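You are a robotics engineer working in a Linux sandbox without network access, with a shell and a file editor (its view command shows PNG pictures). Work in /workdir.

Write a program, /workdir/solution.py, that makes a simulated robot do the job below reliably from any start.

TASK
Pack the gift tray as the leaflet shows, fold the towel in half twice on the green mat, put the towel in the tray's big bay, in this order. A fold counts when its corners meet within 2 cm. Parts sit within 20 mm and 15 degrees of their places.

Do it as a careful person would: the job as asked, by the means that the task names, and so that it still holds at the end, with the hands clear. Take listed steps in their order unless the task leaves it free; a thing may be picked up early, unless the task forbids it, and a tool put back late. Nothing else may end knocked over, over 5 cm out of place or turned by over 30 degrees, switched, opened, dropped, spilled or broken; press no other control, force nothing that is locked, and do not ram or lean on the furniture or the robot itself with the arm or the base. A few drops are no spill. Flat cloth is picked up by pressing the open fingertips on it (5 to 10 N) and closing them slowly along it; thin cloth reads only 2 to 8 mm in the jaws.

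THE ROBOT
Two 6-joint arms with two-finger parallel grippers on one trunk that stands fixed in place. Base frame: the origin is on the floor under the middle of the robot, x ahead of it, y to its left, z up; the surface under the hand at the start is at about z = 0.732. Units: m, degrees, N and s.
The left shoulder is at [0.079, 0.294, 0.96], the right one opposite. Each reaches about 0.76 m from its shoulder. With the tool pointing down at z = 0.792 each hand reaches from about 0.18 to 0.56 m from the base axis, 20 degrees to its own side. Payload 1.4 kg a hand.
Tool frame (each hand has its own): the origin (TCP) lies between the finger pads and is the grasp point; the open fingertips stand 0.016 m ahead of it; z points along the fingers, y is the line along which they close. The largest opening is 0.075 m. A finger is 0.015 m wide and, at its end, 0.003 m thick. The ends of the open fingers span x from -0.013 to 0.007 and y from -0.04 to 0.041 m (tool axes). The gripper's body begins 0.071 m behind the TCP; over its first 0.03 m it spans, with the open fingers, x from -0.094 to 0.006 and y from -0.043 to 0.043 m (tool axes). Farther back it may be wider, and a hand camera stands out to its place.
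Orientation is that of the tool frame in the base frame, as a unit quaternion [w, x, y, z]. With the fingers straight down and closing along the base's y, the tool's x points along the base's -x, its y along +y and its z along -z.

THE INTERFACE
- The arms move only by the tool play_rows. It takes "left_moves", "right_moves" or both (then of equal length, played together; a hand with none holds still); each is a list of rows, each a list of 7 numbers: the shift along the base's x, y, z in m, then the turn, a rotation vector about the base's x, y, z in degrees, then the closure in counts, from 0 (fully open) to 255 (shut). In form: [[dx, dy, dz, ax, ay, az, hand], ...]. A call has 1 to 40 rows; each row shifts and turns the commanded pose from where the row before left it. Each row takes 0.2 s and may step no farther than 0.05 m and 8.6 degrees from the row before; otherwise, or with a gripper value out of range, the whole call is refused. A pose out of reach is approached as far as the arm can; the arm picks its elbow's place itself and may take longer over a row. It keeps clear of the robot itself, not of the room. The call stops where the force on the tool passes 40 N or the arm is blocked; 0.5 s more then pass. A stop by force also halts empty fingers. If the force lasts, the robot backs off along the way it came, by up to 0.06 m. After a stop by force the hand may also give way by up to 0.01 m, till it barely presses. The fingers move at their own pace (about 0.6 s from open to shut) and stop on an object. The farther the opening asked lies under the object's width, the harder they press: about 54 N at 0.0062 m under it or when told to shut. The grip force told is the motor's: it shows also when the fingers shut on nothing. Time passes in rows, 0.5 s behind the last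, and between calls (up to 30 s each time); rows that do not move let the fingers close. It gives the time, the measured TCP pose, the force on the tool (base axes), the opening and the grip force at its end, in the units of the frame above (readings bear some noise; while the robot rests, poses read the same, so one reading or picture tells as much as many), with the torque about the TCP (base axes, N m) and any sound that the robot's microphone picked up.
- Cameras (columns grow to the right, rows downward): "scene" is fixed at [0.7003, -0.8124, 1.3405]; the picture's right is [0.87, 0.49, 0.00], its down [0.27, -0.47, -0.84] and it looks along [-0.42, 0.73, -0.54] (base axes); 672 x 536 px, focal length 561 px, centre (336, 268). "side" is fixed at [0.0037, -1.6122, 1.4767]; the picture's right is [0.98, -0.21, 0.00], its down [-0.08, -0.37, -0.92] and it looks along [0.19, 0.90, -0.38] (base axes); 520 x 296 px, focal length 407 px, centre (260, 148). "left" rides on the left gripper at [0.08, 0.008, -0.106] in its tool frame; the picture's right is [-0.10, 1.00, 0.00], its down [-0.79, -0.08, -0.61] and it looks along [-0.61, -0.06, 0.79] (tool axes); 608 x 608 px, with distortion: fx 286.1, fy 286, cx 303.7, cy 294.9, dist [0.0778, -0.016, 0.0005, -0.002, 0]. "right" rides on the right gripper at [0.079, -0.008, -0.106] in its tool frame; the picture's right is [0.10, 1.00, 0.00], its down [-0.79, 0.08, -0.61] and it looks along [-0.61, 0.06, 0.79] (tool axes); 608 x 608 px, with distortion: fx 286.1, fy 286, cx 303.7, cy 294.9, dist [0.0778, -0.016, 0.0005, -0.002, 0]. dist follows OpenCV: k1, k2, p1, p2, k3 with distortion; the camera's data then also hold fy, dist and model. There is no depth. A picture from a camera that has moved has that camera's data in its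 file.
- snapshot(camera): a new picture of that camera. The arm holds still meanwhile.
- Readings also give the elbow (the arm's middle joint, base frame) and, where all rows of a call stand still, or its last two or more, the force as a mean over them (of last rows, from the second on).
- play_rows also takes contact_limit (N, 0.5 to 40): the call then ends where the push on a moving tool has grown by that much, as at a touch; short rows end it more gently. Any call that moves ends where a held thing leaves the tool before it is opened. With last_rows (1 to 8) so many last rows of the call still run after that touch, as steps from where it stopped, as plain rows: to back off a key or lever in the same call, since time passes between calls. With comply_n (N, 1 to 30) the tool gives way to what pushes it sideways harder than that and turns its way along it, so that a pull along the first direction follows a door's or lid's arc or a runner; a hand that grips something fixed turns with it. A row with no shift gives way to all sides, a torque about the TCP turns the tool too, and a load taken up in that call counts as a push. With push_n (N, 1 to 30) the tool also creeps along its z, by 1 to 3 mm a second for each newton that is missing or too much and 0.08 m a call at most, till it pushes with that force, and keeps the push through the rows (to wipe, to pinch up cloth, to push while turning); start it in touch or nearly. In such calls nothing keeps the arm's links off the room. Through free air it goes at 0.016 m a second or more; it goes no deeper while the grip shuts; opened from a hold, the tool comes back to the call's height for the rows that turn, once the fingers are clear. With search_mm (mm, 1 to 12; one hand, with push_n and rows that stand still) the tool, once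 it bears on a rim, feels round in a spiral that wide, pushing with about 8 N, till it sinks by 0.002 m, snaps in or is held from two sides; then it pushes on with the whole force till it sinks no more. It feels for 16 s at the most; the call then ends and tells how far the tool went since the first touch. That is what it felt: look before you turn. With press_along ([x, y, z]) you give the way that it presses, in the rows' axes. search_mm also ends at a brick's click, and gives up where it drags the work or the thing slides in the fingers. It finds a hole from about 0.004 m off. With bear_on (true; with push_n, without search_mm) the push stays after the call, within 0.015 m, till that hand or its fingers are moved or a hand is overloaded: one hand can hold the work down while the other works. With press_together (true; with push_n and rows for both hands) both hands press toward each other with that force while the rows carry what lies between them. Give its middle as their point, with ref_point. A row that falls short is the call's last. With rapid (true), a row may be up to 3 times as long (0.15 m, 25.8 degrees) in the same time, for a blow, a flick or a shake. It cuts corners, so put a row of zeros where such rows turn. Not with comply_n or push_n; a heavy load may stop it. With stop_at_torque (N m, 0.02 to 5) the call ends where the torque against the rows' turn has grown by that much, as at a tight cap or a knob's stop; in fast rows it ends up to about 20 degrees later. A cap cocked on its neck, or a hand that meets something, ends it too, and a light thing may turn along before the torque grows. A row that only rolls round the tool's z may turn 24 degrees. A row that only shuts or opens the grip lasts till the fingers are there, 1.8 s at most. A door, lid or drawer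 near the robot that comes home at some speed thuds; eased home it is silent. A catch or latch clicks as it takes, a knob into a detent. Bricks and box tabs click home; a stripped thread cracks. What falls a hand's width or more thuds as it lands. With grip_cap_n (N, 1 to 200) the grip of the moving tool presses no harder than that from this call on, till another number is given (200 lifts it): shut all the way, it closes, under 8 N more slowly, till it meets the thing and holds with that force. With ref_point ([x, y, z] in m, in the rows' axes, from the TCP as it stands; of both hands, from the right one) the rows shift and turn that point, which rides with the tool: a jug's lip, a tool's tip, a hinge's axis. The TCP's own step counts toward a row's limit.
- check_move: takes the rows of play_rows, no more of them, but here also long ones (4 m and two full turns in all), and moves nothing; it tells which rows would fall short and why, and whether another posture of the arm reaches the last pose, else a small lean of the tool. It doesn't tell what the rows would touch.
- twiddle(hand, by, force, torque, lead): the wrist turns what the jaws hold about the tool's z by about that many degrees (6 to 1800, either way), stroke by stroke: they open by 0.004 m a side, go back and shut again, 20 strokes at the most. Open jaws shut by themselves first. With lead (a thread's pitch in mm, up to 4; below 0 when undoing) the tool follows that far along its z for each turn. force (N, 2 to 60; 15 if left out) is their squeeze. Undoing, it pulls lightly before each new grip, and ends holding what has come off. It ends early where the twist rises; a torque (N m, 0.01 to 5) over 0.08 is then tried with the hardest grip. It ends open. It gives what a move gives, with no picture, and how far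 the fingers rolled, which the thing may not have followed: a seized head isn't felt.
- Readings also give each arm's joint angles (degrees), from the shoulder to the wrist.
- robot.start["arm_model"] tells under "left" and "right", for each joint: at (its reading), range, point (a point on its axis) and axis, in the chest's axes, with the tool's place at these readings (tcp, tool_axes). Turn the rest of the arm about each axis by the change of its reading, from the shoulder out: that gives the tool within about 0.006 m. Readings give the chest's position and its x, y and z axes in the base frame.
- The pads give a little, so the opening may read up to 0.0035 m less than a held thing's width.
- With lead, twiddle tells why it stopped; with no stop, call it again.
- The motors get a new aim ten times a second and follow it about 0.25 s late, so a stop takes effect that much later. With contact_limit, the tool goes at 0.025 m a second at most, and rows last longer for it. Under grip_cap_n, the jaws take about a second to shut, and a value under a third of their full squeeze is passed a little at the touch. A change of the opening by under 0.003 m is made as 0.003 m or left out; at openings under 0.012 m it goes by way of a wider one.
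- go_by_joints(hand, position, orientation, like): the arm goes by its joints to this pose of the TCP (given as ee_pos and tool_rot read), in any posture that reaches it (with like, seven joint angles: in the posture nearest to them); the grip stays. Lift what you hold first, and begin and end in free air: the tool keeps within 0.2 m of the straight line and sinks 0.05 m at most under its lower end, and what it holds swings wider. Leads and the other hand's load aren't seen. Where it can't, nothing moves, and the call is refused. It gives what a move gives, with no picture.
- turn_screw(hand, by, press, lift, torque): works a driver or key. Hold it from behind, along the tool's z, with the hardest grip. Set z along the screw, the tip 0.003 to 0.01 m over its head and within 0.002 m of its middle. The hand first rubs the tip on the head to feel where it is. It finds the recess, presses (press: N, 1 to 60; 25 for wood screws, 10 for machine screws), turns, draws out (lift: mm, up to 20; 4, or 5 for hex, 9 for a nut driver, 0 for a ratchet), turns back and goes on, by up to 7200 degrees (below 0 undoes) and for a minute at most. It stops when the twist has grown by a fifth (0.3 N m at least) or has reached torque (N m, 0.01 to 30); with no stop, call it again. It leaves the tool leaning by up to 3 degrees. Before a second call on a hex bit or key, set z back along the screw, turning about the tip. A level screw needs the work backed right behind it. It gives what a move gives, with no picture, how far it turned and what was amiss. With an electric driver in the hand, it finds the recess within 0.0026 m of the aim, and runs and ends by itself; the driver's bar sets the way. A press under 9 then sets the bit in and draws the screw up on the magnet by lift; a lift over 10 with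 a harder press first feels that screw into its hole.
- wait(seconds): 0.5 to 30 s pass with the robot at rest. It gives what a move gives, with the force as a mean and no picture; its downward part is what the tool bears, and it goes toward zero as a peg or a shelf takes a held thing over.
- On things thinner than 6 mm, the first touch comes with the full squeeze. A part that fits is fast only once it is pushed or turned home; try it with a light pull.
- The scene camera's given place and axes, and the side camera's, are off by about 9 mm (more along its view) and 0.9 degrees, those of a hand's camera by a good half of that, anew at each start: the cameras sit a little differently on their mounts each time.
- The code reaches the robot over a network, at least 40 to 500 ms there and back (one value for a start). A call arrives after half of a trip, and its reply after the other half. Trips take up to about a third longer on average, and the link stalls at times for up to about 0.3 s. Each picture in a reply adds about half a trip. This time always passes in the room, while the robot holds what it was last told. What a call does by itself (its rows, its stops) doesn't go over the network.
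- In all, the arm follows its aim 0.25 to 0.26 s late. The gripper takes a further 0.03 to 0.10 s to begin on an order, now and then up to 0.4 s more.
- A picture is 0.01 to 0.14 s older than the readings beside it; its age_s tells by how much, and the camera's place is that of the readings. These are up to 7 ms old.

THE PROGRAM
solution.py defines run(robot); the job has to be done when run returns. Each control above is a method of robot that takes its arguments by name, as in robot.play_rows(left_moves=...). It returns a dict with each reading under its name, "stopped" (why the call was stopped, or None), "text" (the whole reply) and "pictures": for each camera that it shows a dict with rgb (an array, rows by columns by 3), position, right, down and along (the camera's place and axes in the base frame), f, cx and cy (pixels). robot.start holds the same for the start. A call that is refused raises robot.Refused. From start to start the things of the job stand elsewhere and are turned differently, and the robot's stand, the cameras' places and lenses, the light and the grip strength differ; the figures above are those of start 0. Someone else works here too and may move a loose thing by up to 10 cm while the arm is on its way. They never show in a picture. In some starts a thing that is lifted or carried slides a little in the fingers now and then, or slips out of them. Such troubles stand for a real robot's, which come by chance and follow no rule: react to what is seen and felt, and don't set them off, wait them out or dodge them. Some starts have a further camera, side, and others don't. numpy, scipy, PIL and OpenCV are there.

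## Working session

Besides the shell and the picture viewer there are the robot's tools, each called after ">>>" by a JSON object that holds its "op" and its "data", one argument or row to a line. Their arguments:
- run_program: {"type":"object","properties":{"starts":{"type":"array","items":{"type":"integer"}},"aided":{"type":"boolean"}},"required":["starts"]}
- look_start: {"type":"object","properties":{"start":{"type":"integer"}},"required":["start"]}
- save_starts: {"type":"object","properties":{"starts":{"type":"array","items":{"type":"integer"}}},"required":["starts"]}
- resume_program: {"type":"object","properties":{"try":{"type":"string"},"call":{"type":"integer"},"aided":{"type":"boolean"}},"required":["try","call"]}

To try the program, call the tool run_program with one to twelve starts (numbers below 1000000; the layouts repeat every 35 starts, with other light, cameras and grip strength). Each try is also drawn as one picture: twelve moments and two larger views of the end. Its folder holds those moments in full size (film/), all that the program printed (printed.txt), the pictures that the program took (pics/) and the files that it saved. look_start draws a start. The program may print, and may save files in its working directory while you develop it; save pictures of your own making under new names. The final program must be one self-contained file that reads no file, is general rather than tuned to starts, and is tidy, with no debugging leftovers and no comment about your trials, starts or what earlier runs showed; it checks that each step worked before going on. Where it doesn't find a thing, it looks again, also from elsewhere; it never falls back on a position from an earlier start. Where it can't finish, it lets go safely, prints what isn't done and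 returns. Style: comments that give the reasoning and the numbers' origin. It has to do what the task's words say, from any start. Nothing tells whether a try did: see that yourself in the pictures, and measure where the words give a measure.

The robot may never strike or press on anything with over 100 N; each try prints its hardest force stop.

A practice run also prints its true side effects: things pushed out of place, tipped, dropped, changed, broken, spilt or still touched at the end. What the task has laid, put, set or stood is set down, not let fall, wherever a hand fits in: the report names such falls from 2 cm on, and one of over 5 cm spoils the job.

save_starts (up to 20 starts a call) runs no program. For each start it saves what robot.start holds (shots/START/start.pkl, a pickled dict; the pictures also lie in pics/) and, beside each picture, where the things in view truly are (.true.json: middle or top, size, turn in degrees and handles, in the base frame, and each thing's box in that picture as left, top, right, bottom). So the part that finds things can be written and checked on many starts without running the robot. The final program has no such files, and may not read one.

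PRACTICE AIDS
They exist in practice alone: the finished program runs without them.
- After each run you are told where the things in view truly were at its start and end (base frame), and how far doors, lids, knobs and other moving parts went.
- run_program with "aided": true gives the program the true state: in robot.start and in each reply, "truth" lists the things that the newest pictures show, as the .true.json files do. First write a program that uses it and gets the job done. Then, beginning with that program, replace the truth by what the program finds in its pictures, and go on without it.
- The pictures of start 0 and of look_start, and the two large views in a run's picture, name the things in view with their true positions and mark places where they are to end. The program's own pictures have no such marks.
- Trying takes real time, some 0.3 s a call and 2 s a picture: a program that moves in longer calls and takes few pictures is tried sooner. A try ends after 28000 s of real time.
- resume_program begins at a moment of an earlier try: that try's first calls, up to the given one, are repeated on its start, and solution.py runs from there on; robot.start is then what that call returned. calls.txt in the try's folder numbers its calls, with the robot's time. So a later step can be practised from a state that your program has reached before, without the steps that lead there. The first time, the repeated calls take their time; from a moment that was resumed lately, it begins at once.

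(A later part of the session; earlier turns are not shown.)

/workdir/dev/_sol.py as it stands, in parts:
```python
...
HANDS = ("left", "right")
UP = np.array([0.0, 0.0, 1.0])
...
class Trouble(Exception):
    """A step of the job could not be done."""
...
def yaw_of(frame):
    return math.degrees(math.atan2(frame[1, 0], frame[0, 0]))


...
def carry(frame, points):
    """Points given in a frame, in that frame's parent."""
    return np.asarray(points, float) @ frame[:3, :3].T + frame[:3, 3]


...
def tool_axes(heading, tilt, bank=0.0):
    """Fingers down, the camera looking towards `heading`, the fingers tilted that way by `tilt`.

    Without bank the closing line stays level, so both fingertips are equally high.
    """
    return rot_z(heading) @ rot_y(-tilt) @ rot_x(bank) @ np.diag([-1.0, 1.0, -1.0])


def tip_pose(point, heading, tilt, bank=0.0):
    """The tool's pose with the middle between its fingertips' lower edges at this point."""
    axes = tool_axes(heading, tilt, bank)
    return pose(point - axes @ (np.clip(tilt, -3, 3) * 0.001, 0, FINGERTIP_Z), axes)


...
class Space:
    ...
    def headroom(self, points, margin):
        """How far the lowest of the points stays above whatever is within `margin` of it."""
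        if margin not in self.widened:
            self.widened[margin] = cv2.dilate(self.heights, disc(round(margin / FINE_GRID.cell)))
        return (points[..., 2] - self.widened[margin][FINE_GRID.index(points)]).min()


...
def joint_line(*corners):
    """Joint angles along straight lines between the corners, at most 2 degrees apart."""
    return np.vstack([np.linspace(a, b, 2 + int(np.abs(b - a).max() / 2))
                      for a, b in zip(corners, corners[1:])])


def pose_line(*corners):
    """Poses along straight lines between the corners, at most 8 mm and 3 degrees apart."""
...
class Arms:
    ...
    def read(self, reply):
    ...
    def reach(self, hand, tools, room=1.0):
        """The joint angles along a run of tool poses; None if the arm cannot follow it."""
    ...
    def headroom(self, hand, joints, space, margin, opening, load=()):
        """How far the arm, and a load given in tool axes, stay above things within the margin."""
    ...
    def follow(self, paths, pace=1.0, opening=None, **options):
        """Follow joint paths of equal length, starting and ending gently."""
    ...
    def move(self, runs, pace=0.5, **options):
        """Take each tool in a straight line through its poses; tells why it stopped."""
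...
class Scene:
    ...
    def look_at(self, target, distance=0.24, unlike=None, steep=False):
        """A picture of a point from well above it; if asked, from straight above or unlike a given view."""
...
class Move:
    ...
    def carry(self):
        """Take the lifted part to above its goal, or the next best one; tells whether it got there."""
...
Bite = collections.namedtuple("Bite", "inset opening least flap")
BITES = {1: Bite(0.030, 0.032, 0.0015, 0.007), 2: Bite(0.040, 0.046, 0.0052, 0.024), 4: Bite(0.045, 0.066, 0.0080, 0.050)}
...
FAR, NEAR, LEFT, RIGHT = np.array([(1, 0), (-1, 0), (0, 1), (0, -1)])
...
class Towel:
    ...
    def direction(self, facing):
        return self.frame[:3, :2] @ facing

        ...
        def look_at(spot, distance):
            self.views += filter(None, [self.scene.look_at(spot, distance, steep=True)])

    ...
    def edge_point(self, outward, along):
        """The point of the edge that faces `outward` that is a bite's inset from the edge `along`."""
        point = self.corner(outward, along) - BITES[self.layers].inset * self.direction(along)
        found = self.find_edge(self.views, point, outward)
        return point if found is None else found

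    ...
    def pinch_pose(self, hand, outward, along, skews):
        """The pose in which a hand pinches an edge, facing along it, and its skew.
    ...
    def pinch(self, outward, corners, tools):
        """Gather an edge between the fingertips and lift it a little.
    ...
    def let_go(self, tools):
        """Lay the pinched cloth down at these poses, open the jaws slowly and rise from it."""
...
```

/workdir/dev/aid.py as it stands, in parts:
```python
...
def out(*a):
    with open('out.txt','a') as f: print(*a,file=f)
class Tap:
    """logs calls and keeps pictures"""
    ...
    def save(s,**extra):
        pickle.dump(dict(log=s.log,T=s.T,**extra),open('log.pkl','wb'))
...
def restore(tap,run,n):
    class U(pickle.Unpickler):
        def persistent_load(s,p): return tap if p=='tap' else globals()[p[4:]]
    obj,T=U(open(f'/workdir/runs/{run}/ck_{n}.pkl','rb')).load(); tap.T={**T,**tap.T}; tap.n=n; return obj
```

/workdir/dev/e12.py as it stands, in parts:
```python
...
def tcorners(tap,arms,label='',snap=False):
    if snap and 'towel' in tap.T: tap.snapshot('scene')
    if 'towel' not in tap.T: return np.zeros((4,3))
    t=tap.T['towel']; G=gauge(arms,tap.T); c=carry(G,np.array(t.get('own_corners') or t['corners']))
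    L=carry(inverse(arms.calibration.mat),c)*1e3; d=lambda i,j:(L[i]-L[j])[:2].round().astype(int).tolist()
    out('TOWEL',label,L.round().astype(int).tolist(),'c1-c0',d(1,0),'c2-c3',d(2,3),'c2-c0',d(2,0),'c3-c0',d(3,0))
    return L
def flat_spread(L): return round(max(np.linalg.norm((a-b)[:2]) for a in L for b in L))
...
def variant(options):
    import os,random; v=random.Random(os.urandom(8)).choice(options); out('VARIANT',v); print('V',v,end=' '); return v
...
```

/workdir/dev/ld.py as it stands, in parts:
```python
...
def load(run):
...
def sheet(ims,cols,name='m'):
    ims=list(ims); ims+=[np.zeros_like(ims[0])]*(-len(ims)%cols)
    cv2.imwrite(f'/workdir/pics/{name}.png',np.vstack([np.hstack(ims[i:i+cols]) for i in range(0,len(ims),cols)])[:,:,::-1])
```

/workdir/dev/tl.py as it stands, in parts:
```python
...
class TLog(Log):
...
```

```bash
cd /workdir && cat src/i_plan.py src/j_pack.py; cat dev/e10.py; cat dev/build.py
```

```text
# ---------------------------------------------------------------------------------------------
# Planning how a part is moved
# ---------------------------------------------------------------------------------------------

HOVER = 0.060            # above the grip: the fingers are clear and the camera has the part in view
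RELEASE_SPARE = 0.004    # the jaws open this much wider than the part to let it go
# How much wider than the part the jaws open to take it, the margin kept to its neighbours, and
# what settling for less costs.
APPROACHES = ((0.020, 0.006, 0.0), (0.014, 0.003, 1.5), (0.009, 0.002, 4.0), (0.006, 0.0, 7.0))
# What slips out should not fall far, but what slides 2 cm down in the jaws must still clear the towel.
CARRY_LIFTS = (0.038, 0.048, 0.075, 0.095, 0.12)
RELAY_COST = 3.0
TUG = 0.045              # how far a part is drawn along where no grip is in reach

Plan = collections.namedtuple("Plan", "cost hand grip opening goal")


class Planner:
    """The ways in which the arms can move one part, with everything else as it lies now."""

    def __init__(self, scene, part):
        self.scene, self.arms, self.part = scene, scene.arms, part
        self.space = scene.space(without=part)

    def places(self):
        """The poses in the tray that look as the leaflet shows the part, with their costs.

        A part gives way to its neighbours by a few mm. Where the hand does not fit in, a small one
        may also be let go of askew or a few mm up.
        """
        part, leeway = self.part, [(0, y, 0, 0, 0.3 * abs(y)) for y in (0, -3, 3, -6)]
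        if len(part.turns) == 2:
            leeway += [(x, 0, z, yaw, 3 + 0.5 * (z + abs(yaw)) - 0.2 * x)
                       for x, z, yaw in itertools.product((0, -3), (0, 3, 7), (0, -5, 5))]
        frames, costs = [], []
        for x, y, z, yaw, cost in leeway:
            frames += [self.arms.calibration.tray @ flat_pose(*part.aim + (x * 1e-3, y * 1e-3), z * 1e-3, turn + yaw)
                       for turn in part.turns]
            tight = sum(self.space.headroom(carry(frames[-1], part.surface), margin) < -0.002
                        for margin in (0.0, 0.002, 0.004))
            costs += [cost + 1.5 * tight] * len(part.turns)
        return np.array(frames), np.array(costs) - min(costs)

    def relays(self, attitudes=(np.eye(3),)):
        """Free poses on the towel where one hand can leave the part for the other, with their costs."""
        part, mat = self.part, self.arms.calibration.mat
        frames, costs = [], []
        for attitude, x, y, yaw in itertools.product(attitudes, np.arange(-0.09, 0.1, 0.03),
                                                     np.arange(-0.15, 0.16, 0.05), range(0, 360, 20)):
            frame = pose((x, y, 0), rot_z(yaw) @ attitude)
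            if (np.abs(carry(frame, part.surface)[:, :2]) < TOWEL_HALF - 0.012).all():
                frame = self.scene.rested(part, mat @ frame)
                if self.space.headroom(carry(frame, part.surface), 0.015) > -0.001:
                    frames.append(frame)
                    costs.append(5 * math.hypot(x, y))
        return np.reshape(frames, (-1, 4, 4)), np.array(costs)

    def strain(self, hand, frames, grips, room=2.0):
        """For each frame and grip, how awkward the arm's posture is; infinite if out of reach."""
        tools = frames[:, None] @ grips
        joints = self.arms.calibration.rough_joints(hand, tools)
        rooms = joint_room(joints)
        tilt = np.degrees(np.arcsin(np.clip(-tools[..., 2, 0], -1, 1)))
        cost = (((tilt - 18) / 20) ** 2 + (joints[..., 5] / 70) ** 2 + (tools[..., 2, 1] / 0.15) ** 2
                + 20 / np.maximum(rooms, 1))
        return np.where((rooms > room) & (tools[..., 2, 2] < -0.4), cost, np.inf)

    def fits(self, hand, tool, opening, margin=0.0):
        """Whether the arm can come down to this pose, the jaws this far open."""
        joints = self.arms.calibration.joints_for(hand, tool)
        return (opening <= OPEN and joint_room(joints) > 1
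                and self.arms.headroom(hand, joints, self.space, margin, opening) > 0.001
                and self.arms.above(hand, tool, HOVER) is not None)

    def approach(self, hand, grip):
        """The opening with which this grip can be taken, and its cost; None if it cannot."""
        width = self.part.width(grip)
        for spare, margin, cost in APPROACHES if width < OPEN else ():
            opening = min(width + spare, OPEN)
            if self.fits(hand, self.part.pose @ self.part.grips[grip], opening, margin):
                return opening, cost + max(0.0, width - 0.061) * 500
        return None

    def carry_path(self, hand, start, goal, load, width):
        """The lowest free way from above one tool pose to above another, as joint angles."""
        base = ARM_BASE[hand] * (1, 1, 0)
        bearings = [math.degrees(math.atan2(tool[1, 3] - base[1], tool[0, 3] - base[0]))
                    for tool in (start, goal)]
        # The arm swings, and seen from it the tool goes in a line, bowed in or out if need be.
        # Swinging first takes the hand away from the wall; swinging last, from the leaflet.
        orders = (((0, 1), (0, 1)), ((0, 0.7), (0.35, 1)), ((0.35, 1), (0, 0.7)))
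        for lift in CARRY_LIFTS:
            ends = [self.arms.above(hand, tool, lift) for tool in (start, goal)]
            if ends[0] is None or ends[1] is None:
                break
            ends = [inverse(pose(base, rot_z(bearing))) @ tool for bearing, tool in zip(bearings, ends)]
            count = 6 + int(abs(bearings[1] - bearings[0]) / 2 + len(pose_line(*ends)) / 2)
            for bow, (swing, line) in itertools.product((0.0, -0.06, 0.06), orders):
                tools = [pose(base, rot_z(np.interp(share, swing, bearings)))
                         @ shifted(blend(*ends, np.interp(share, line, (0, 1))),
                                   (bow * math.sin(math.pi * share), 0, 0))
                         for share in np.linspace(0, 1, count)]
                if (joint_room(self.arms.calibration.rough_joints(hand, np.array(tools))) > 0).all():
                    path = self.arms.reach(hand, tools, room=-1.0)
                    if path is not None and self.arms.is_free(hand, path, self.space, width, load):
                        return path
        return None

    def way(self, hand, start, hold, width, goals, costs):
        """With the part in this hold, the cheapest goal that works out: its index and the path."""
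        load = carry(inverse(hold), self.part.surface)
        rows = (row for row in np.argsort(costs)[:20]
                if costs[row] < np.inf and self.fits(hand, goals[row] @ hold, width + RELEASE_SPARE))
        for row in itertools.islice(rows, 2):
            path = self.carry_path(hand, start, goals[row] @ hold, load, width)
            if path is not None:
                return row, path
        return None

    def plan(self, hand, goals, goal_costs):
        """The cheapest way for one hand to move the part to one of the goals; None if none."""
        part = self.part
        picks = self.strain(hand, part.pose[None], part.grips)[0] + part.grip_costs
        grips = np.flatnonzero(picks < picks.min() + 25)
        if not len(grips) or not len(goals):
            return None
        costs = picks[grips] + self.strain(hand, goals, part.grips[part.holds[grips]]) + goal_costs[:, None]
        best, tries = Plan(np.inf, hand, None, None, None), 0
        for column in np.argsort(costs.min(0)):
            grip, hold = grips[column], part.holds[grips[column]]
            if costs[:, column].min() >= best.cost or tries > 40:
                break
            approach = self.approach(hand, grip)
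            if approach:
                totals = costs[:, column] + approach[1]
                tries += totals.min() < best.cost
                way = self.way(hand, part.pose @ part.grips[grip], part.grips[hold], part.width(hold),
                               goals, np.where(totals < best.cost, totals, np.inf))
                if way:
                    best = Plan(totals[way[0]], hand, grip, approach[0], goals[way[0]])
        return best if best.cost < np.inf else None

    def plan_either(self, goals, costs):
        return min(filter(None, (self.plan(hand, goals, costs) for hand in HANDS)), default=None)

    def good_relays(self):
        """The relays, each with what it would cost the right hand to go on from there into the tray."""
        part, (places, place_costs) = self.part, self.places()
        square = np.flatnonzero(part.grip_costs < 4)
        endings = self.strain("right", places, part.grips[square]) + part.grip_costs[square] + place_costs[:, None]
        grips = {}
        for row, column in zip(*np.unravel_index(np.argsort(endings, axis=None), endings.shape)):
            if len(grips) == 24 or endings[row, column] > min(grips.values(), default=50) + 3:
                break
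            grip = square[column]
            if self.fits("right", places[row] @ part.grips[grip], part.width(grip) + RELEASE_SPARE):
                grips.setdefault(grip, endings[row, column])
        relays, costs = self.relays()
        onward = self.strain("right", relays, part.grips[list(grips)]) + list(grips.values())
        return relays, costs + RELAY_COST + onward.min(1, initial=60)

    def next_move(self):
        """Straight into the tray if the right hand can do that well, else by way of the towel."""
        direct = self.plan("right", *self.places())
        relays, costs = self.good_relays()
        useful = costs < min(direct.cost if direct else np.inf, costs.min(initial=60) + 6)
        plan = min(filter(None, (direct, self.plan_either(relays[useful], costs[useful]))), default=None)
        plan = plan or self.plan_either(relays, costs)
        if not plan and self.part.pose[2, 2] < -0.5:       # upside down, it is first laid on its side
            plan = self.plan_either(*self.relays(self.part.topples[:-1]))
        return plan

    def tugs(self):
        """The shifts along the table after which the part could be taken, best first."""
        part, here, plans = self.part, self.part.pose, []
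        front = min(carry(inverse(self.arms.calibration.mat) @ here, part.surface)[:, 0].min(), -MAT_HALF[0])
        for shift in (TUG * rot_z(angle)[:, 0] for angle in range(0, 360, 30)):
            swept = carry(here, part.surface) + np.array([shift / 2, shift])[:, None]
            if (self.space.headroom(swept, 0.002) > -0.003
                    and carry(inverse(self.arms.calibration.mat), swept)[..., 0].min() >= front):
                part.pose = shifted(here, shift)
                plan = self.plan_either(*self.relays([here[:3, :3]]))
                plans += [(plan.cost, plan.hand, shift)] if plan else []
        part.pose = here
        return [plan[1:] for plan in sorted(plans, key=lambda plan: plan[0])]

    def touches(self, space, shift):
        """Where shut fingertips can move the part that way, with costs: on foam, or else behind it."""
        part, forward = self.part, unit(shift)
        ahead, aside = np.mgrid[-12:7, -4:5].reshape(2, -1) * part.radius / 8
        spots = carry(part.pose, part.middle) + ahead[:, None] * forward + aside[:, None] * np.cross(UP, forward)
        ground = self.space.heights[FINE_GRID.index(spots)]
        around = space.heights[FINE_GRID.index(spots[:, None] + LINK_BALL / 7)] - ground[:, None]    # 6 mm all round
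        if part.soft:
            usable = (np.ptp(around, axis=1) < 0.004) & (around.min(1) > 0.015) & (around.max(1) < 0.036)
            spots[:, 2] = ground + around.max(1)
            aside = np.abs(aside) + np.abs(ahead - part.radius / 4)       # drawn from behind, it would turn
        else:
            usable = (around.max(1) < 0.002) & (space.heights[FINE_GRID.index(spots + 0.015 * forward)] > ground + 0.008)
            spots[:, 2] = ground + 0.008
        return spots[usable], np.abs(aside[usable]) / part.radius * 10

    def tug(self):
        """A hand, its pose with the shut fingertips at the part, and a shift; None if there is none."""
        space, dent = self.scene.space(), 0.005 if self.part.soft else -0.002
        grips = np.array([tip_pose(np.zeros(3), *angles) for angles in itertools.product(
            range(0, 360, 15), range(-10, 51, 10), range(-60, 61, 10))])
        for hand, shift in self.tugs():
            spots, costs = self.touches(space, shift)
            costs = costs[:, None] + self.strain(hand, np.reshape([pose(s) for s in spots], (-1, 4, 4)), grips) / 10
            for row, column in zip(*np.unravel_index(np.argsort(costs, axis=None)[:1500], costs.shape)):
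                tool = shifted(grips[column], spots[row])
                if (costs[row, column] < np.inf and space.headroom(carry(tool, hand_points(0.0)), 0.0) > -dent
                        and all(self.fits(hand, end, 0.0, 0.003) for end in (tool, shifted(tool, shift)))):
                    return hand, tool, shift if self.part.soft else shift + 0.01 * unit(shift)
        return None


# ---------------------------------------------------------------------------------------------
# Packing the parts
# ---------------------------------------------------------------------------------------------

FOAM_SQUEEZED = 0.54      # the full grip squeezes a foam slide to this share of its width


class Slip(Exception):
    """The part has left the jaws."""


class Move:
    """One part taken up and set down by one hand, with a look before every step."""

    def __init__(self, scene, part, plan):
        self.scene, self.arms, self.part, self.plan, self.hand = scene, scene.arms, part, plan, plan.hand
        self.hold, self.width = part.grips[part.holds[plan.grip]], part.width(part.holds[plan.grip])
        self.squeezed = self.width * (FOAM_SQUEEZED if part.soft else 1.0)
        self.held = inverse(self.hold)          # the part's pose in the tool frame
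        self.goal = inverse(self.arms.calibration.tray) @ plan.goal      # it moves with the tray

    def approach(self):
        """Bring the open jaws around the part, if it still lies as planned; tells whether they are."""
        arms, scene, hand, part = self.arms, self.scene, self.hand, self.part
        planned, grip = part.pose, part.grips[self.plan.grip]
        heights = (max(HOVER, SAFE_Z - (planned @ grip)[2, 3]), HOVER)
        tool = next(tool for tool in (arms.above(hand, planned @ grip, h) for h in heights) if tool is not None)
        scene.go(hand, arms.reach(hand, [tool])[0], self.plan.opening)
        for height in (HOVER / 2, 0.0):
            if not scene.recheck(part, scene.look(hand)) or not part.is_near(planned, 0.008, 6):
                return False
            tool = arms.above(hand, part.pose @ grip, height)
            if tool is None:
                return False
            if not arms.arrive(hand, tool):      # the fingers have landed on something
                self.give_up_grip()
                return False
        return True

    def close(self):
        """Shut the jaws; tells whether they hold the part."""
        arms, hand, part = self.arms, self.hand, self.part
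        # The jaws centre the part and turn it square; the rest of the hand's miss stays.
        miss = inverse(arms.tool(hand)) @ part.pose @ part.grips[self.plan.grip]
        self.held = pose(miss[:3, 3] * (1, 0, 1), rot_y(rotation_vector(miss[:3, :3])[1])) @ self.held
        if not part.soft:
            arms.grip([hand], self.width - 0.002, rows=3)      # slowly, so as not to knock it
        for _ in range(3):
            if not arms.grip([hand], 0.0, rows=2):
                break
        if -0.008 < arms.opening[hand] - self.squeezed < 0.015:
            return True
        arms.grip([hand], self.plan.opening, rows=3)
        self.give_up_grip()
        return False

    def give_up_grip(self):
        """Have the part looked at afresh, and prefer other pinches from now on."""
        if self.part.pose is not None:
            self.part.lose()
        self.part.grip_costs.reshape(-1, TILTS)[self.plan.grip // TILTS] += 3

    def check(self, result=None):
        """Pass on the result of a move, unless the jaws have shut on nothing."""
        if self.arms.opening[self.hand] < self.squeezed / 2:
            raise Slip()
        return result

    def has_slid(self):
        """See how the part sits in the jaws. Under 5 mm and 7 degrees, the eyes are as likely to err."""
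        squeeze = self.arms.opening[self.hand] / self.width if self.part.soft else 1.0
        match = self.scene.in_jaws(self.part, self.held, squeeze, self.scene.look(self.hand))
        if match.quality < 0.45:
            return False
        distance, angle = gap(inverse(self.held), inverse(match.pose))
        if distance < 0.005 and angle < 7:
            self.held = blend(self.held, match.pose, 0.3)
            return False
        self.held, self.hold = match.pose, inverse(match.pose)
        return True

    def carry(self):
        """Take the lifted part to above its goal, or the next best one; tells whether it got there."""
        arms, hand, tray = self.arms, self.hand, self.arms.calibration.tray
        planner = Planner(self.scene, self.part)
        start = shifted(arms.tool(hand), -CARRY_LIFTS[0] * UP)
        choices = [((tray @ self.goal)[None], 0.0), planner.relays([self.goal[:3, :3]])]
        if self.scene.in_tray(tray @ self.goal):
            choices.insert(1, planner.places())
        for (goals, costs), spare in itertools.product(choices, (0.0, 0.005)):
            goals = goals + spare * (pose(UP) - np.eye(4))       # the fingertips may now reach lower
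            costs = costs + planner.strain(hand, goals, self.hold[None], room=0.5)[:, 0]
            way = planner.way(hand, start, self.hold, self.width, goals, costs)
            if way:
                row, path = way
                self.goal = inverse(tray) @ goals[row]
                return not (self.check(arms.move({hand: [arms.calibration.true_tool(hand, path[0])]}, pace=0.3))
                            or self.check(arms.follow({hand: path}, pace=0.5)))
        return False

    def lower(self):
        """Set the part down on its goal; tells whether it got all the way down."""
        arms, hand, tray = self.arms, self.hand, self.arms.calibration.tray
        goal, in_tray = tray @ self.goal @ inverse(self.held), self.scene.in_tray(tray @ self.goal)
        for height in (arms.tool(hand)[2, 3] - goal[2, 3], 0.008, 0.0):
            tool = arms.above(hand, goal, height)
            if tool is None:
                return False
            if not self.check(arms.arrive(hand, tool, strokes=2)):
                return height < 0.01 and not in_tray      # on the towel there is nothing else to meet
        if in_tray and self.part.nudge:
            self.check(arms.arrive(hand, shifted(goal, self.part.nudge * tray[:3, 1]), strokes=2))
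        return True

    def deliver(self):
        """Carry the part and set it down, making new plans as it slides or meets something."""
        self.check(self.arms.rise(self.hand, CARRY_LIFTS[0], pace=0.25))
        self.has_slid()
        for _ in range(4):
            if self.carry():
                if self.has_slid():
                    continue
                if self.lower():
                    return True
            self.check(self.arms.rise(self.hand, CARRY_LIFTS[0], pace=0.25))
            self.has_slid()
        return False

    def put_down(self):
        """With no way to go, lower the part onto whatever is under it."""
        tool = self.arms.tool(self.hand)
        load = np.vstack([carry(self.held, self.part.surface), hand_points(OPEN)])
        self.arms.rise(self.hand, -self.scene.space(without=self.part).headroom(carry(tool, load), 0.0), pace=0.2)

    def release(self, delivered):
        """Let go, and see whether the part stays as it was set down."""
        arms, scene, hand, part = self.arms, self.scene, self.hand, self.part
        if not delivered:
            self.put_down()
        position, axes = (arms.tool(hand) @ self.held)[:3, 3], (arms.calibration.tray @ self.goal)[:3, :3]
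        expected = part.pose = scene.rested(part, pose(position, axes))
        arms.grip([hand], min(self.width + RELEASE_SPARE + 0.002, OPEN), rows=2)
        arms.rise(hand, HOVER)
        view = scene.look(hand)
        if delivered:
            scene.recheck(part, view)
        if part.pose is not None:
            if not (delivered and part.is_near(expected, 0.009, 8)):
                part.lose()
            elif scene.in_tray(part.pose):
                scene.inspect(part, view)

    def run(self):
        try:
            if not (self.approach() and self.close()):
                return
        except Trouble:
            return self.give_up_grip()
        try:
            try:
                delivered = self.deliver()
            except Trouble:
                delivered = False
            self.release(delivered)
        except Slip:
            self.part.pose = self.arms.tool(self.hand) @ self.held
            self.part.lose()


def tug(scene, part, hand, tool, shift):
    """Move a part along the table with the shut fingertips: pressed on foam, or else from behind."""
    arms, planned = scene.arms, part.pose
    scene.go(hand, arms.reach(hand, [arms.above(hand, tool, HOVER)])[0], 0.0)
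    if scene.recheck(part, scene.look(hand)) and part.is_near(planned, 0.008, 6):
        tool = shifted(tool, (part.pose - planned)[:3, 3])
        if all(end is not None and arms.arrive(hand, end) for end in (arms.above(hand, tool, z) for z in (0.03, 0.002))):
            press = dict(push_n=4, press_along=[0, 0, -1]) if part.soft else {}
            arms.grip([hand], 0.0, rows=5, **press)
            arms.move({hand: [shifted(arms.tool(hand), shift)]}, pace=0.12, **press)
            part.pose = shifted(part.pose, shift)
        part.lose()


def clear_around(scene, part):
    """Move the nearest loose neighbour that can be taken onto the towel; tells whether one was."""
    loose = [other for other in scene.others(part) if not scene.is_packed(other)]
    for other in sorted(loose, key=lambda other: gap(other.pose, part.pose)[0]):
        planner = Planner(scene, other)
        plan = gap(other.pose, part.pose)[0] < 0.2 and planner.plan_either(*planner.relays())
        if plan:
            Move(scene, other, plan).run()
            return True
    return False


def pack(scene, part):
    """Bring one part to its place, in as many moves as that takes."""
    for _ in range(12):
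        for lost in scene.parts:
            if lost.pose is None:
                scene.search(lost)
        if scene.is_packed(part):
            return
        planner = Planner(scene, part)
        plan = planner.next_move()
        way = None if plan else planner.tug()
        if plan:
            Move(scene, part, plan).run()
        elif way:
            tug(scene, part, *way)
        elif not clear_around(scene, part):
            raise Trouble(f"no hand can take the {part.name}")
    raise Trouble(f"the {part.name} did not get to its place")
def experiment(tap,arms):
    sc=Scene(arms); sc.explore(); checkpoint(tap,sc)
    for p in sc.parts:
        try: pack(sc,p)
        except Trouble as e: out('TROUBLE',e); print(e)
        except Exception: out(traceback.format_exc()); print(traceback.format_exc()[-500:]); break
        checkpoint(tap,sc)
    for h in HANDS: sc.go(h,PARKED[h])
    report(tap,sc)
import glob,sys
def source(upto='z'):
    return ''.join(open(f).read() for f in sorted(glob.glob('/workdir/src/[a-z]_*.py')) if f.split('/')[-1][0]<=upto)
def load(upto='z'):
    import types; m=types.ModuleType('sol'); sys.modules['sol']=m; open('/workdir/dev/_sol.py','w').write(source(upto)); exec(compile(source(upto),'/workdir/dev/_sol.py','exec'),m.__dict__); return m
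if __name__=='__main__':
    s=source()
    for f in sys.argv[1:]: s+='\n'+open('/workdir/dev/'+f).read()
    open('/workdir/solution.py','w').write(s)
```

```bash
cd /workdir && for s in 0 1 2 3 5 12 18 21 23; do echo == $s; awk '/^VARIANT/{p=1} p' runs/027_start$s/out.txt | grep -E "VARIANT|TOWEL|PINCH|LANDED|LEFT B" | cut -c1-150; done; ls runs/027_start5 runs/027_start5/film; cat dev/tl.py dev/ld.py
```

```text
== 0
VARIANT 0.09
PINCH 4 [0.0118] {'right': np.float64(43.2)} corners [[-124.2, -203.6]]
TOWEL held [[-120, -167, 113], [-114, -161, 121], [-117, -169, 122], [-119, -145, 161]] c1-c0 [6, 6] c2-c3 [2, -24] c2-c0 [3, -2] c3-c0 [1, 22]
TOWEL landed [[65, -393, 31], [58, -388, 40], [67, -391, 44], [37, -398, 77]] c1-c0 [-7, 5] c2-c3 [30, 7] c2-c0 [2, 2] c3-c0 [-28, -5]
  LANDED {'right': [45.6, -353.8, 33.6]}
TOWEL stowed [[79, -405, 6], [88, -401, 9], [99, -407, 12], [85, -406, 23]] c1-c0 [9, 4] c2-c3 [14, -1] c2-c0 [20, -2] c3-c0 [6, -1]
== 1
VARIANT 0.05
PINCH 4 [0.01] {'right': np.float64(47.5)} corners [[-115.0, -201.3]]
TOWEL held [[-107, -194, 119], [-106, -191, 124], [-105, -191, 130], [-115, -173, 155]] c1-c0 [1, 3] c2-c3 [10, -18] c2-c0 [2, 3] c3-c0 [-8, 21]
TOWEL landed [[80, -388, 33], [76, -385, 41], [73, -384, 58], [43, -403, 74]] c1-c0 [-4, 3] c2-c3 [30, 19] c2-c0 [-7, 4] c3-c0 [-37, -15]
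  LANDED {'right': [45.5, -353.0, 33.4]}
TOWEL stowed [[92, -411, 6], [97, -403, 11], [102, -402, 16], [88, -408, 22]] c1-c0 [5, 8] c2-c3 [14, 6] c2-c0 [10, 9] c3-c0 [-4, 3]
== 2
VARIANT 0.05
PINCH 4 [0.0106] {'right': np.float64(47.7)} corners [[-119.4, -195.1]]
TOWEL held [[-118, -172, 115], [-115, -170, 123], [-113, -172, 130], [-109, -150, 163]] c1-c0 [3, 2] c2-c3 [-4, -22] c2-c0 [5, 0] c3-c0 [9, 22]
TOWEL landed [[79, -385, 40], [72, -389, 49], [64, -390, 57], [35, -391, 83]] c1-c0 [-7, -4] c2-c3 [29, 1] c2-c0 [-15, -5] c3-c0 [-44, -6]
  LANDED {'right': [45.0, -352.8, 33.4]}
TOWEL stowed [[93, -406, 6], [98, -403, 11], [103, -402, 16], [92, -405, 23]] c1-c0 [5, 3] c2-c3 [11, 3] c2-c0 [10, 4] c3-c0 [-1, 1]
== 3
VARIANT 0.0
PINCH 4 [0.0109] {'right': np.float64(43.2)} corners [[-123.0, -192.1]]
TOWEL held [[-116, -192, 118], [-113, -193, 127], [-115, -192, 136], [-112, -175, 162]] c1-c0 [3, -1] c2-c3 [-3, -17] c2-c0 [1, 0] c3-c0 [4, 17]
TOWEL landed [[60, -392, 33], [59, -390, 43], [57, -394, 50], [31, -394, 74]] c1-c0 [-1, 2] c2-c3 [26, 0] c2-c0 [-3, -2] c3-c0 [-29, -2]
  LANDED {'right': [46.0, -352.4, 32.7]}
TOWEL stowed [[96, -396, 6], [102, -393, 11], [96, -399, 17], [87, -399, 25]] c1-c0 [6, 3] c2-c3 [9, 0] c2-c0 [0, -3] c3-c0 [-9, -3]
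== 5
VARIANT 0.05
PINCH 4 [0.0096] {'right': np.float64(47.0)} corners [[-117.0, -189.9]]
TOWEL held [[-108, -184, 125], [-111, -173, 140], [-95, -172, 148], [-115, -137, 162]] c1-c0 [-3, 11] c2-c3 [20, -35] c2-c0 [13, 12] c3-c0 [-7, 47]
TOWEL landed [[73, -386, 50], [66, -386, 61], [60, -379, 65], [18, -393, 76]] c1-c0 [-7, 0] c2-c3 [42, 14] c2-c0 [-13, 7] c3-c0 [-55, -7]
  LANDED {'right': [45.5, -352.5, 32.8]}
TOWEL stowed [[95, -415, 6], [96, -407, 12], [102, -395, 19], [82, -411, 24]] c1-c0 [1, 8] c2-c3 [20, 16] c2-c0 [7, 20] c3-c0 [-13, 4]
== 12
VARIANT 0.09
PINCH 4 [0.0098] {'right': np.float64(48.9)} corners [[-125.7, -191.2]]
TOWEL held [[-106, -154, 130], [-104, -154, 138], [-115, -150, 151], [-103, -138, 162]] c1-c0 [2, 0] c2-c3 [-12, -12] c2-c0 [-9, 4] c3-c0 [3, 16]
TOWEL landed [[62, -382, 53], [59, -382, 61], [50, -392, 74], [40, -381, 83]] c1-c0 [-3, 0] c2-c3 [10, -11] c2-c0 [-12, -10] c3-c0 [-22, 1]
  LANDED {'right': [44.8, -352.9, 33.6]}
TOWEL stowed [[91, -406, 7], [104, -389, 15], [101, -398, 20], [96, -385, 26]] c1-c0 [13, 17] c2-c3 [5, -13] c2-c0 [10, 8] c3-c0 [5, 21]
== 18
VARIANT 0.09
PINCH 4 [0.0088] {'right': np.float64(47.1)} corners [[-115.3, -208.6]]
TOWEL held [[-114, -176, 122], [-108, -175, 125], [-101, -176, 126], [-115, -140, 156]] c1-c0 [6, 1] c2-c3 [14, -36] c2-c0 [13, 0] c3-c0 [-1, 36]
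TOWEL landed [[64, -398, 46], [68, -387, 49], [69, -380, 51], [28, -401, 74]] c1-c0 [4, 11] c2-c3 [41, 21] c2-c0 [5, 18] c3-c0 [-36, -3]
  LANDED {'right': [45.1, -354.3, 32.3]}
TOWEL stowed [[87, -409, 6], [90, -404, 11], [99, -399, 16], [77, -413, 21]] c1-c0 [3, 5] c2-c3 [22, 14] c2-c0 [12, 10] c3-c0 [-10, -4]
== 21
VARIANT 0.05
PINCH 4 [0.0108] {'right': np.float64(47.0)} corners [[-110.1, -199.0]]
TOWEL held [[-96, -193, 122], [-106, -186, 130], [-103, -185, 135], [-105, -160, 157]] c1-c0 [-10, 7] c2-c3 [2, -25] c2-c0 [-7, 8] c3-c0 [-9, 33]
TOWEL landed [[72, -391, 37], [71, -390, 50], [67, -386, 59], [38, -394, 74]] c1-c0 [-1, 1] c2-c3 [29, 8] c2-c0 [-5, 5] c3-c0 [-34, -3]
  LANDED {'right': [47.0, -351.5, 33.8]}
TOWEL stowed [[86, -401, 6], [89, -403, 11], [97, -400, 15], [79, -405, 24]] c1-c0 [3, -2] c2-c3 [18, 5] c2-c0 [11, 1] c3-c0 [-7, -4]
== 23
VARIANT 0.0
PINCH 4 [0.009] {'right': np.float64(47.8)} corners [[-103.7, -195.8]]
TOWEL held [[-94, -196, 127], [-87, -199, 131], [-87, -206, 133], [-101, -179, 163]] c1-c0 [7, -3] c2-c3 [14, -27] c2-c0 [7, -10] c3-c0 [-7, 17]
TOWEL landed [[63, -389, 48], [68, -380, 52], [73, -380, 58], [41, -401, 81]] c1-c0 [5, 9] c2-c3 [32, 21] c2-c0 [10, 9] c3-c0 [-22, -12]
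  LANDED {'right': [45.2, -351.3, 33.2]}
TOWEL stowed [[95, -400, 6], [100, -393, 11], [105, -399, 16], [93, -407, 25]] c1-c0 [5, 7] c2-c3 [12, 8] c2-c0 [10, 1] c3-c0 [-2, -7]
runs/027_start5:
calls.txt
ck_126.pkl
ck_44.pkl
ck_78.pkl
film
film.png
log.pkl
out.txt
pics
printed.txt
solution.py

runs/027_start5/film:
00_0s.png
01_18s.png
02_37s.png
03_55s.png
04_83s.png
05_102s.png
06_124s.png
07_151s.png
08_196s.png
09_240s.png
10_284s.png
11_329s.png
from lg import *
class TLog(Log):
    def __init__(s,run):
        s.d=pickle.load(open(f'/workdir/runs/{run}/log.pkl','rb')); s.L=s.d['log']; o=ckpt(run); s.sc=getattr(o,'scene',o); s.arms=s.sc.arms; s.parts={p.name:p for p in s.sc.parts}
        s.byn={e['n']:k for k,e in enumerate(s.L)}
    def corners(s):
        t=next((t for t in s.e['truth'] if t['name']=='towel'),None)
        return None if t is None else carry(s.G,np.array(t.get('own_corners') or t['corners']))
    def later(s): return [e['n'] for e in s.L if 'camera' in e]
def rect(s,v,z,low=(-.19,-.25),high=(.19,.25),cell=.001,img=None):
    g=Grid(low,high,cell); P=carry(s.arms.calibration.mat,np.dstack([g.points,np.full(g.shape,z-MAT_Z)]))
    im=sample(v.rgb if img is None else img,v.project(P)); im=np.ascontiguousarray(im)
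    c=s.corners()
    if c is not None:
        for k,p in enumerate(c):
            q=v.on_plane(v.project(p[None]),z)[0]; l=(carry(inverse(s.arms.calibration.mat),q)[:2]-low)/cell
            cv2.circle(im,(int(round(l[1])),int(round(l[0]))),2,[(255,0,0),(255,255,0),(255,0,255),(0,255,255)][k],-1)
    return np.ascontiguousarray(im[::-1,::-1])
import os; os.environ['OMP_NUM_THREADS']='1'
import build,pickle,time; build.load('y'); from sol import *
np.set_printoptions(linewidth=220,suppress=True,precision=4)
class FakeRobot:
    def __init__(s,start): s.start=start
def load(run):
    d=pickle.load(open(f'/workdir/runs/{run}/log.pkl','rb')); arms=Arms(FakeRobot(d['log'][0]['read']))
    arms.calibration.state=d['state']; arms.calibration.covariance=d['cov']; arms.gains=d['gains']; V=[]
    for e in d['log']:
        if e['cam'] in HANDS: v=arms.prepare(View(e['pic'],e['cam'],e['joints'],e['slack'],e['opening']))
        else: v=View(e['pic']); v.classify(np.ones(3))
        v.e=e; V.append(v)
    m=d['T'].get('green mat'); G=arms.calibration.mat@inverse(flat_pose(*m['top'][:2],MAT_Z,wrap(m['yaw']+90,180))) if m else None
    return arms,V,d,G
NAMES=['blue left-foot slide','blue right-foot slide','soap bar','nail brush','bubble bath']
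def crop(v,c,size,out=300,img=None):
    u=v.project(np.array([c]))[0]; z=((c-v.camera[:3,3])@v.camera[:3,2]); k=out/(size*286/z*(1+.5*np.sum(((u-v.centre)/286)**2)))
    M=np.array([[k,0,out/2-k*u[0]],[0,k,out/2-k*u[1]]]); return cv2.warpAffine(v.rgb if img is None else img,M,(out,out),flags=cv2.INTER_CUBIC),M
def sheet(ims,cols,name='m'):
    ims=list(ims); ims+=[np.zeros_like(ims[0])]*(-len(ims)%cols)
    cv2.imwrite(f'/workdir/pics/{name}.png',np.vstack([np.hstack(ims[i:i+cols]) for i in range(0,len(ims),cols)])[:,:,::-1])
```

```bash
cd /workdir/dev && cat > t_v.py <<'E'
from tl import *
import sys
ims=[]
for r in sys.argv[1:]:
    L=TLog(r); ns=[e['n'] for e in L.L if e['cam'] in HANDS]
    for n in ns[-3:]:
        e=L.L[L.byn[n]]; ims.append(cv2.resize(e['pic']['rgb'],(456,456),interpolation=cv2.INTER_AREA))
sheet(ims,3)
E
python3 t_v.py 027_start5 027_start18 027_start2
```

```text
(no output)
```

View /workdir/pics/m.png

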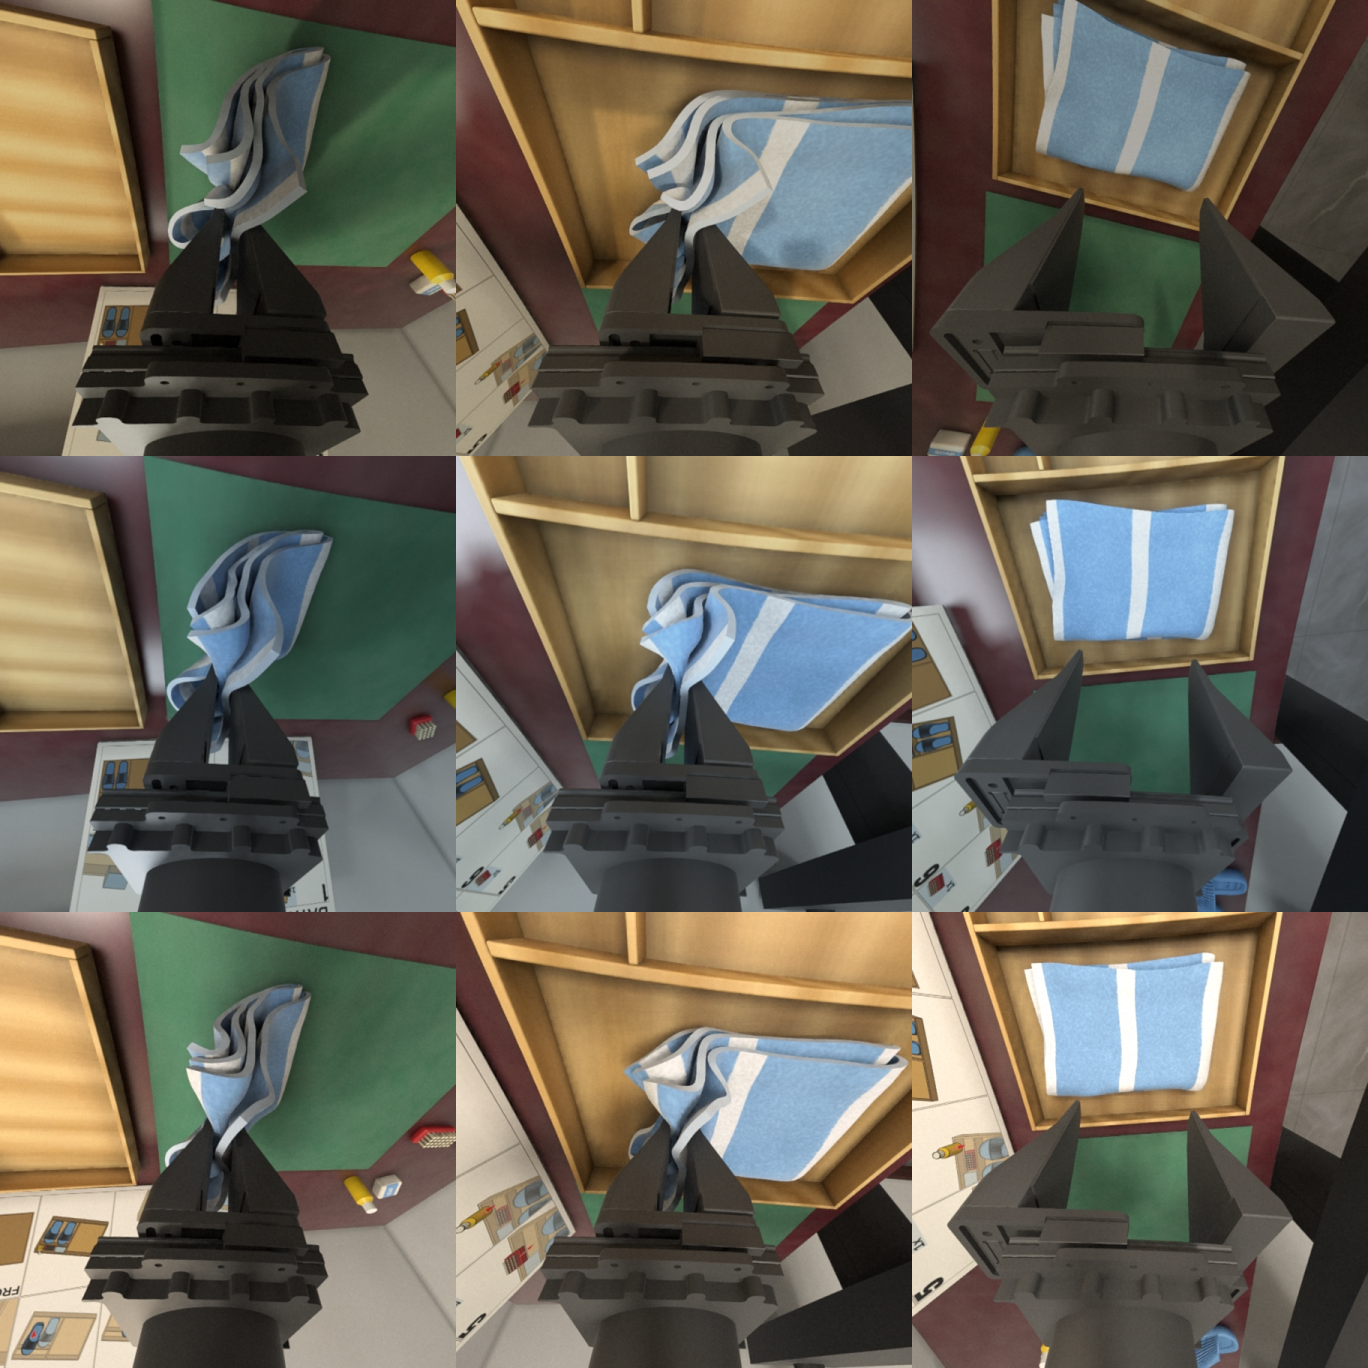

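```bash
cd /workdir && ls runs/027_start*/ck_* | tr '\n' ' '; echo; sed -n 98,106p runs/027_start7/calls.txt | cut -c1-200; ls runs | tr '\n' ' '; grep -l restore dev/*.py; grep -n "def tip_pose" -A8 src/*.py; grep -n "def tool_axes" -A8 src/*.py
```

```text
runs/027_start0/ck_101.pkl runs/027_start0/ck_43.pkl runs/027_start0/ck_75.pkl runs/027_start1/ck_101.pkl runs/027_start1/ck_44.pkl runs/027_start1/ck_76.pkl runs/027_start12/ck_102.pkl runs/027_start12/ck_48.pkl runs/027_start12/ck_79.pkl runs/027_start18/ck_102.pkl runs/027_start18/ck_45.pkl runs/027_start18/ck_76.pkl runs/027_start2/ck_102.pkl runs/027_start2/ck_44.pkl runs/027_start2/ck_76.pkl runs/027_start21/ck_106.pkl runs/027_start21/ck_48.pkl runs/027_start21/ck_81.pkl runs/027_start23/ck_109.pkl runs/027_start23/ck_49.pkl runs/027_start23/ck_84.pkl runs/027_start3/ck_43.pkl runs/027_start3/ck_73.pkl runs/027_start3/ck_96.pkl runs/027_start5/ck_126.pkl runs/027_start5/ck_44.pkl runs/027_start5/ck_78.pkl runs/027_start7/ck_102.pkl runs/027_start7/ck_44.pkl runs/027_start7/ck_76.pkl 
98 201.7 s play_rows
99 201.8 s snapshot
100 203.3 s play_rows
101 204.9 s play_rows
102 205.1 s snapshot
103 208.4 s play_rows
104 208.5 s snapshot
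105 209.7 s play_rows
106 211.5 s play_rows
003_start0 004_start0 005_start0 005_start3 005_start6 006_start0 007_start0 007_start21 007_start24 008_start0 009_start0 009_start6 010_start0 011_start0 012_start0 012_start23 013_start0 013_start12 013_start18 013_start21 014_start0 014_start12 014_start18 014_start21 014_start3 014_start6 015_start0 016_start0 016_start12 016_start18 016_start21 016_start3 016_start6 017_start0 017_start12 017_start18 017_start21 018_start0 018_start10 018_start18 018_start24 019_start18 020_start1 020_start11 020_start2 020_start4 020_start5 020_start7 020_start8 020_start9 021_start7 022_start0 022_start10 022_start13 022_start18 022_start34 022_start7 023_start0 023_start13 024_start10 024_start13 024_start21 024_start23 024_start34 024_start7 025_start0 025_start18 025_start2 025_start21 025_start3 025_start5 026_start0 026_start12 026_start18 026_start2 026_start21 026_start23 026_start3 026_start5 027_start0 027_start1 027_start12 027_start18 027_start2 027_start21 027_start23 027_start3 027_start5 027_start7 dev/aid.py
dev/e7.py
src/a_geom.py:126:def tip_pose(point, heading, tilt, bank=0.0):
src/a_geom.py-127-    """The tool's pose with the middle between its fingertips' lower edges at this point."""
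src/a_geom.py-128-    axes = tool_axes(heading, tilt, bank)
src/a_geom.py-129-    return pose(point - axes @ (np.clip(tilt, -3, 3) * 0.001, 0, FINGERTIP_Z), axes)
src/a_geom.py-130-
src/a_geom.py-131-
src/a_geom.py-132-# Link lengths and joint ranges as arm_model gives them (its locked third joint is left out).
src/a_geom.py-133-SHOULDER_OFFSET, UPPER_ARM, FOREARM, WRIST_LINK = 0.020, 0.2640, 0.2522, 0.0740
src/a_geom.py-134-FOREARM_BEND = 13.75
src/a_geom.py:118:def tool_axes(heading, tilt, bank=0.0):
src/a_geom.py-119-    """Fingers down, the camera looking towards `heading`, the fingers tilted that way by `tilt`.
src/a_geom.py-120-
src/a_geom.py-121-    Without bank the closing line stays level, so both fingertips are equally high.
src/a_geom.py-122-    """
src/a_geom.py-123-    return rot_z(heading) @ rot_y(-tilt) @ rot_x(bank) @ np.diag([-1.0, 1.0, -1.0])
src/a_geom.py-124-
src/a_geom.py-125-
src/a_geom.py-126-def tip_pose(point, heading, tilt, bank=0.0):
```

```bash
cd /workdir && cat > dev/e13.py <<'E'
# resume after fold 2 and try a stow variant
import glob,re,ast
def which_checkpoint(robot):
    pos=np.array(next(iter(robot.start['pictures'].values()))['position'])
    best=(9,)
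    for f in glob.glob('/workdir/runs/*/ck_*.pkl'):
        run,n=f.split('/')[-2],int(re.findall(r'ck_(\d+)',f)[0])
        if run[:3] not in P_['runs']: continue
        idx=pickle.load(open('/workdir/data/ckpos.pkl','rb'))
        if (run,n) in idx: best=min(best,(np.abs(idx[run,n]-pos).max(),run,n))
    out('RESUME',best); return best[1:]
def stow_variant(T,p):
    arms,tray=T.arms,T.arms.calibration.tray
    BITES[4]=Bite(p['inset'],p['opening'],.006,.05)
    y=.09-T.half[0]+p['inset']
    def hang(point,heading,bank0=0):
        for tilt,bank in sorted(itertools.product(range(-20,50,5),range(-60,61,5)),key=lambda a:abs(a[0]-p.get('tilt',5))+abs(a[1]-bank0)):
            tool=tip_pose(point,heading,tilt,bank); j=arms.reach('right',[tool],room=4.)
            if j is not None and arms.headroom('right',j[0],T.space,.004,.012)>0:
                out('hang',tilt,bank); return tool
        raise Trouble('no hang')
    way=[hang(carry(tray,(x,y+dy,z)),yaw_of(tray)+90,b) for x,dy,z,b in p['way']]
    tools={'right':T.pinch_pose('right',RIGHT,NEAR,[0])[0]}
    peeled=hang(T.edge_point(RIGHT,NEAR)+T.direction(p['peel']*LEFT)+.208*UP,yaw_of(T.frame))
    if T.pinch(RIGHT,{'right':NEAR},tools) is None: raise Trouble('pinch failed')
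    w=arms.opening['right']
    arms.move({'right':pose_line(arms.tool('right'),peeled)[1:]},pace=.4)
    arms.follow({'right':joint_line(arms.joints['right'],arms.reach('right',[way[0]])[0])},pace=.4)
    arms.move({'right':pose_line(*way)[1:]},pace=.3)
    T.let_go({'right':way[-1]})
    return w
def run(robot):
    global P_
    P_=ast.literal_eval(open('/workdir/dev/variant.txt').read())
    tap=Tap(robot)
    try:
        run_,n=which_checkpoint(robot); T=restore(tap,run_,n); arms=T.arms; sc=T.scene
        A=tcorners(tap,arms,'before'); w=stow_variant(T,P_)
        sc.look_at(carry(arms.calibration.tray,(0,.09,0)),.28,steep=True); L=tcorners(tap,arms,'stowed')
        a=(A[1:]-A[0])[:,:2]@np.array([[0,1],[-1,0]]); b=(L[1:]-L[0])[:,:2]
        line='%s %s w%.1f before %s after %s d %s spread %d>%d'%(P_['name'],run_,w*1e3,a.round().astype(int).tolist(),b.round().astype(int).tolist(),(b-a).round().astype(int).tolist(),flat_spread(A),flat_spread(L))
        print(line); out('RESULT',line,'%.0fs'%(time.time()-tap.t0))
    except Exception: out(traceback.format_exc()); print(traceback.format_exc().strip().split("\n")[-1])
    tap.save()
E
cat > dev/ckpos.py <<'E'
import pickle,glob,re,sys,os,numpy as np
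p='/workdir/data/ckpos.pkl'; idx=pickle.load(open(p,'rb')) if os.path.exists(p) else {}
for d in sorted(glob.glob('/workdir/runs/%s_*'%sys.argv[1])):
    L=pickle.load(open(d+'/log.pkl','rb'))['log']; ns=sorted(int(re.findall(r'ck_(\d+)',f)[0]) for f in glob.glob(d+'/ck_*'))
    for e in L:
        if e['n'] in ns: idx[d.split('/')[-1],e['n']]=np.array(e['pic']['position']); print(d[14:],e['n'],end='; ')
pickle.dump(idx,open(p,'wb'))
E
python3 dev/ckpos.py 027
cat > dev/variant.txt <<'E'
{'name':'lean40','runs':['027'],'inset':.045,'opening':.066,'peel':.05,'way':[(-.085,.02,.205,0),(-.085,.02,.155,0),(.05,0,.025,-40)]}
E
python3 dev/build.py aid.py spy.py e12.py e13.py; cd dev; python3 -c "
from ld import *
print(tool_axes(90,5,-40)[:,2])"
```

```text
027_start0 43; 027_start0 75; 027_start0 101; 027_start1 44; 027_start1 76; 027_start1 101; 027_start12 48; 027_start12 79; 027_start12 102; 027_start18 45; 027_start18 76; 027_start18 102; 027_start2 44; 027_start2 76; 027_start2 102; 027_start21 48; 027_start21 81; 027_start21 106; 027_start23 49; 027_start23 84; 027_start23 109; 027_start3 43; 027_start3 73; 027_start3 96; 027_start5 44; 027_start5 78; 027_start5 126; 027_start7 44; 027_start7 76; 027_start7 102; [ 0.6428  0.0668 -0.7631]
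```

```bash
cd /workdir && sed -i 's/\.025,-40/.025,40/' dev/variant.txt && cat dev/variant.txt
```

```text
{'name':'lean40','runs':['027'],'inset':.045,'opening':.066,'peel':.05,'way':[(-.085,.02,.205,0),(-.085,.02,.155,0),(.05,0,.025,40)]}
```

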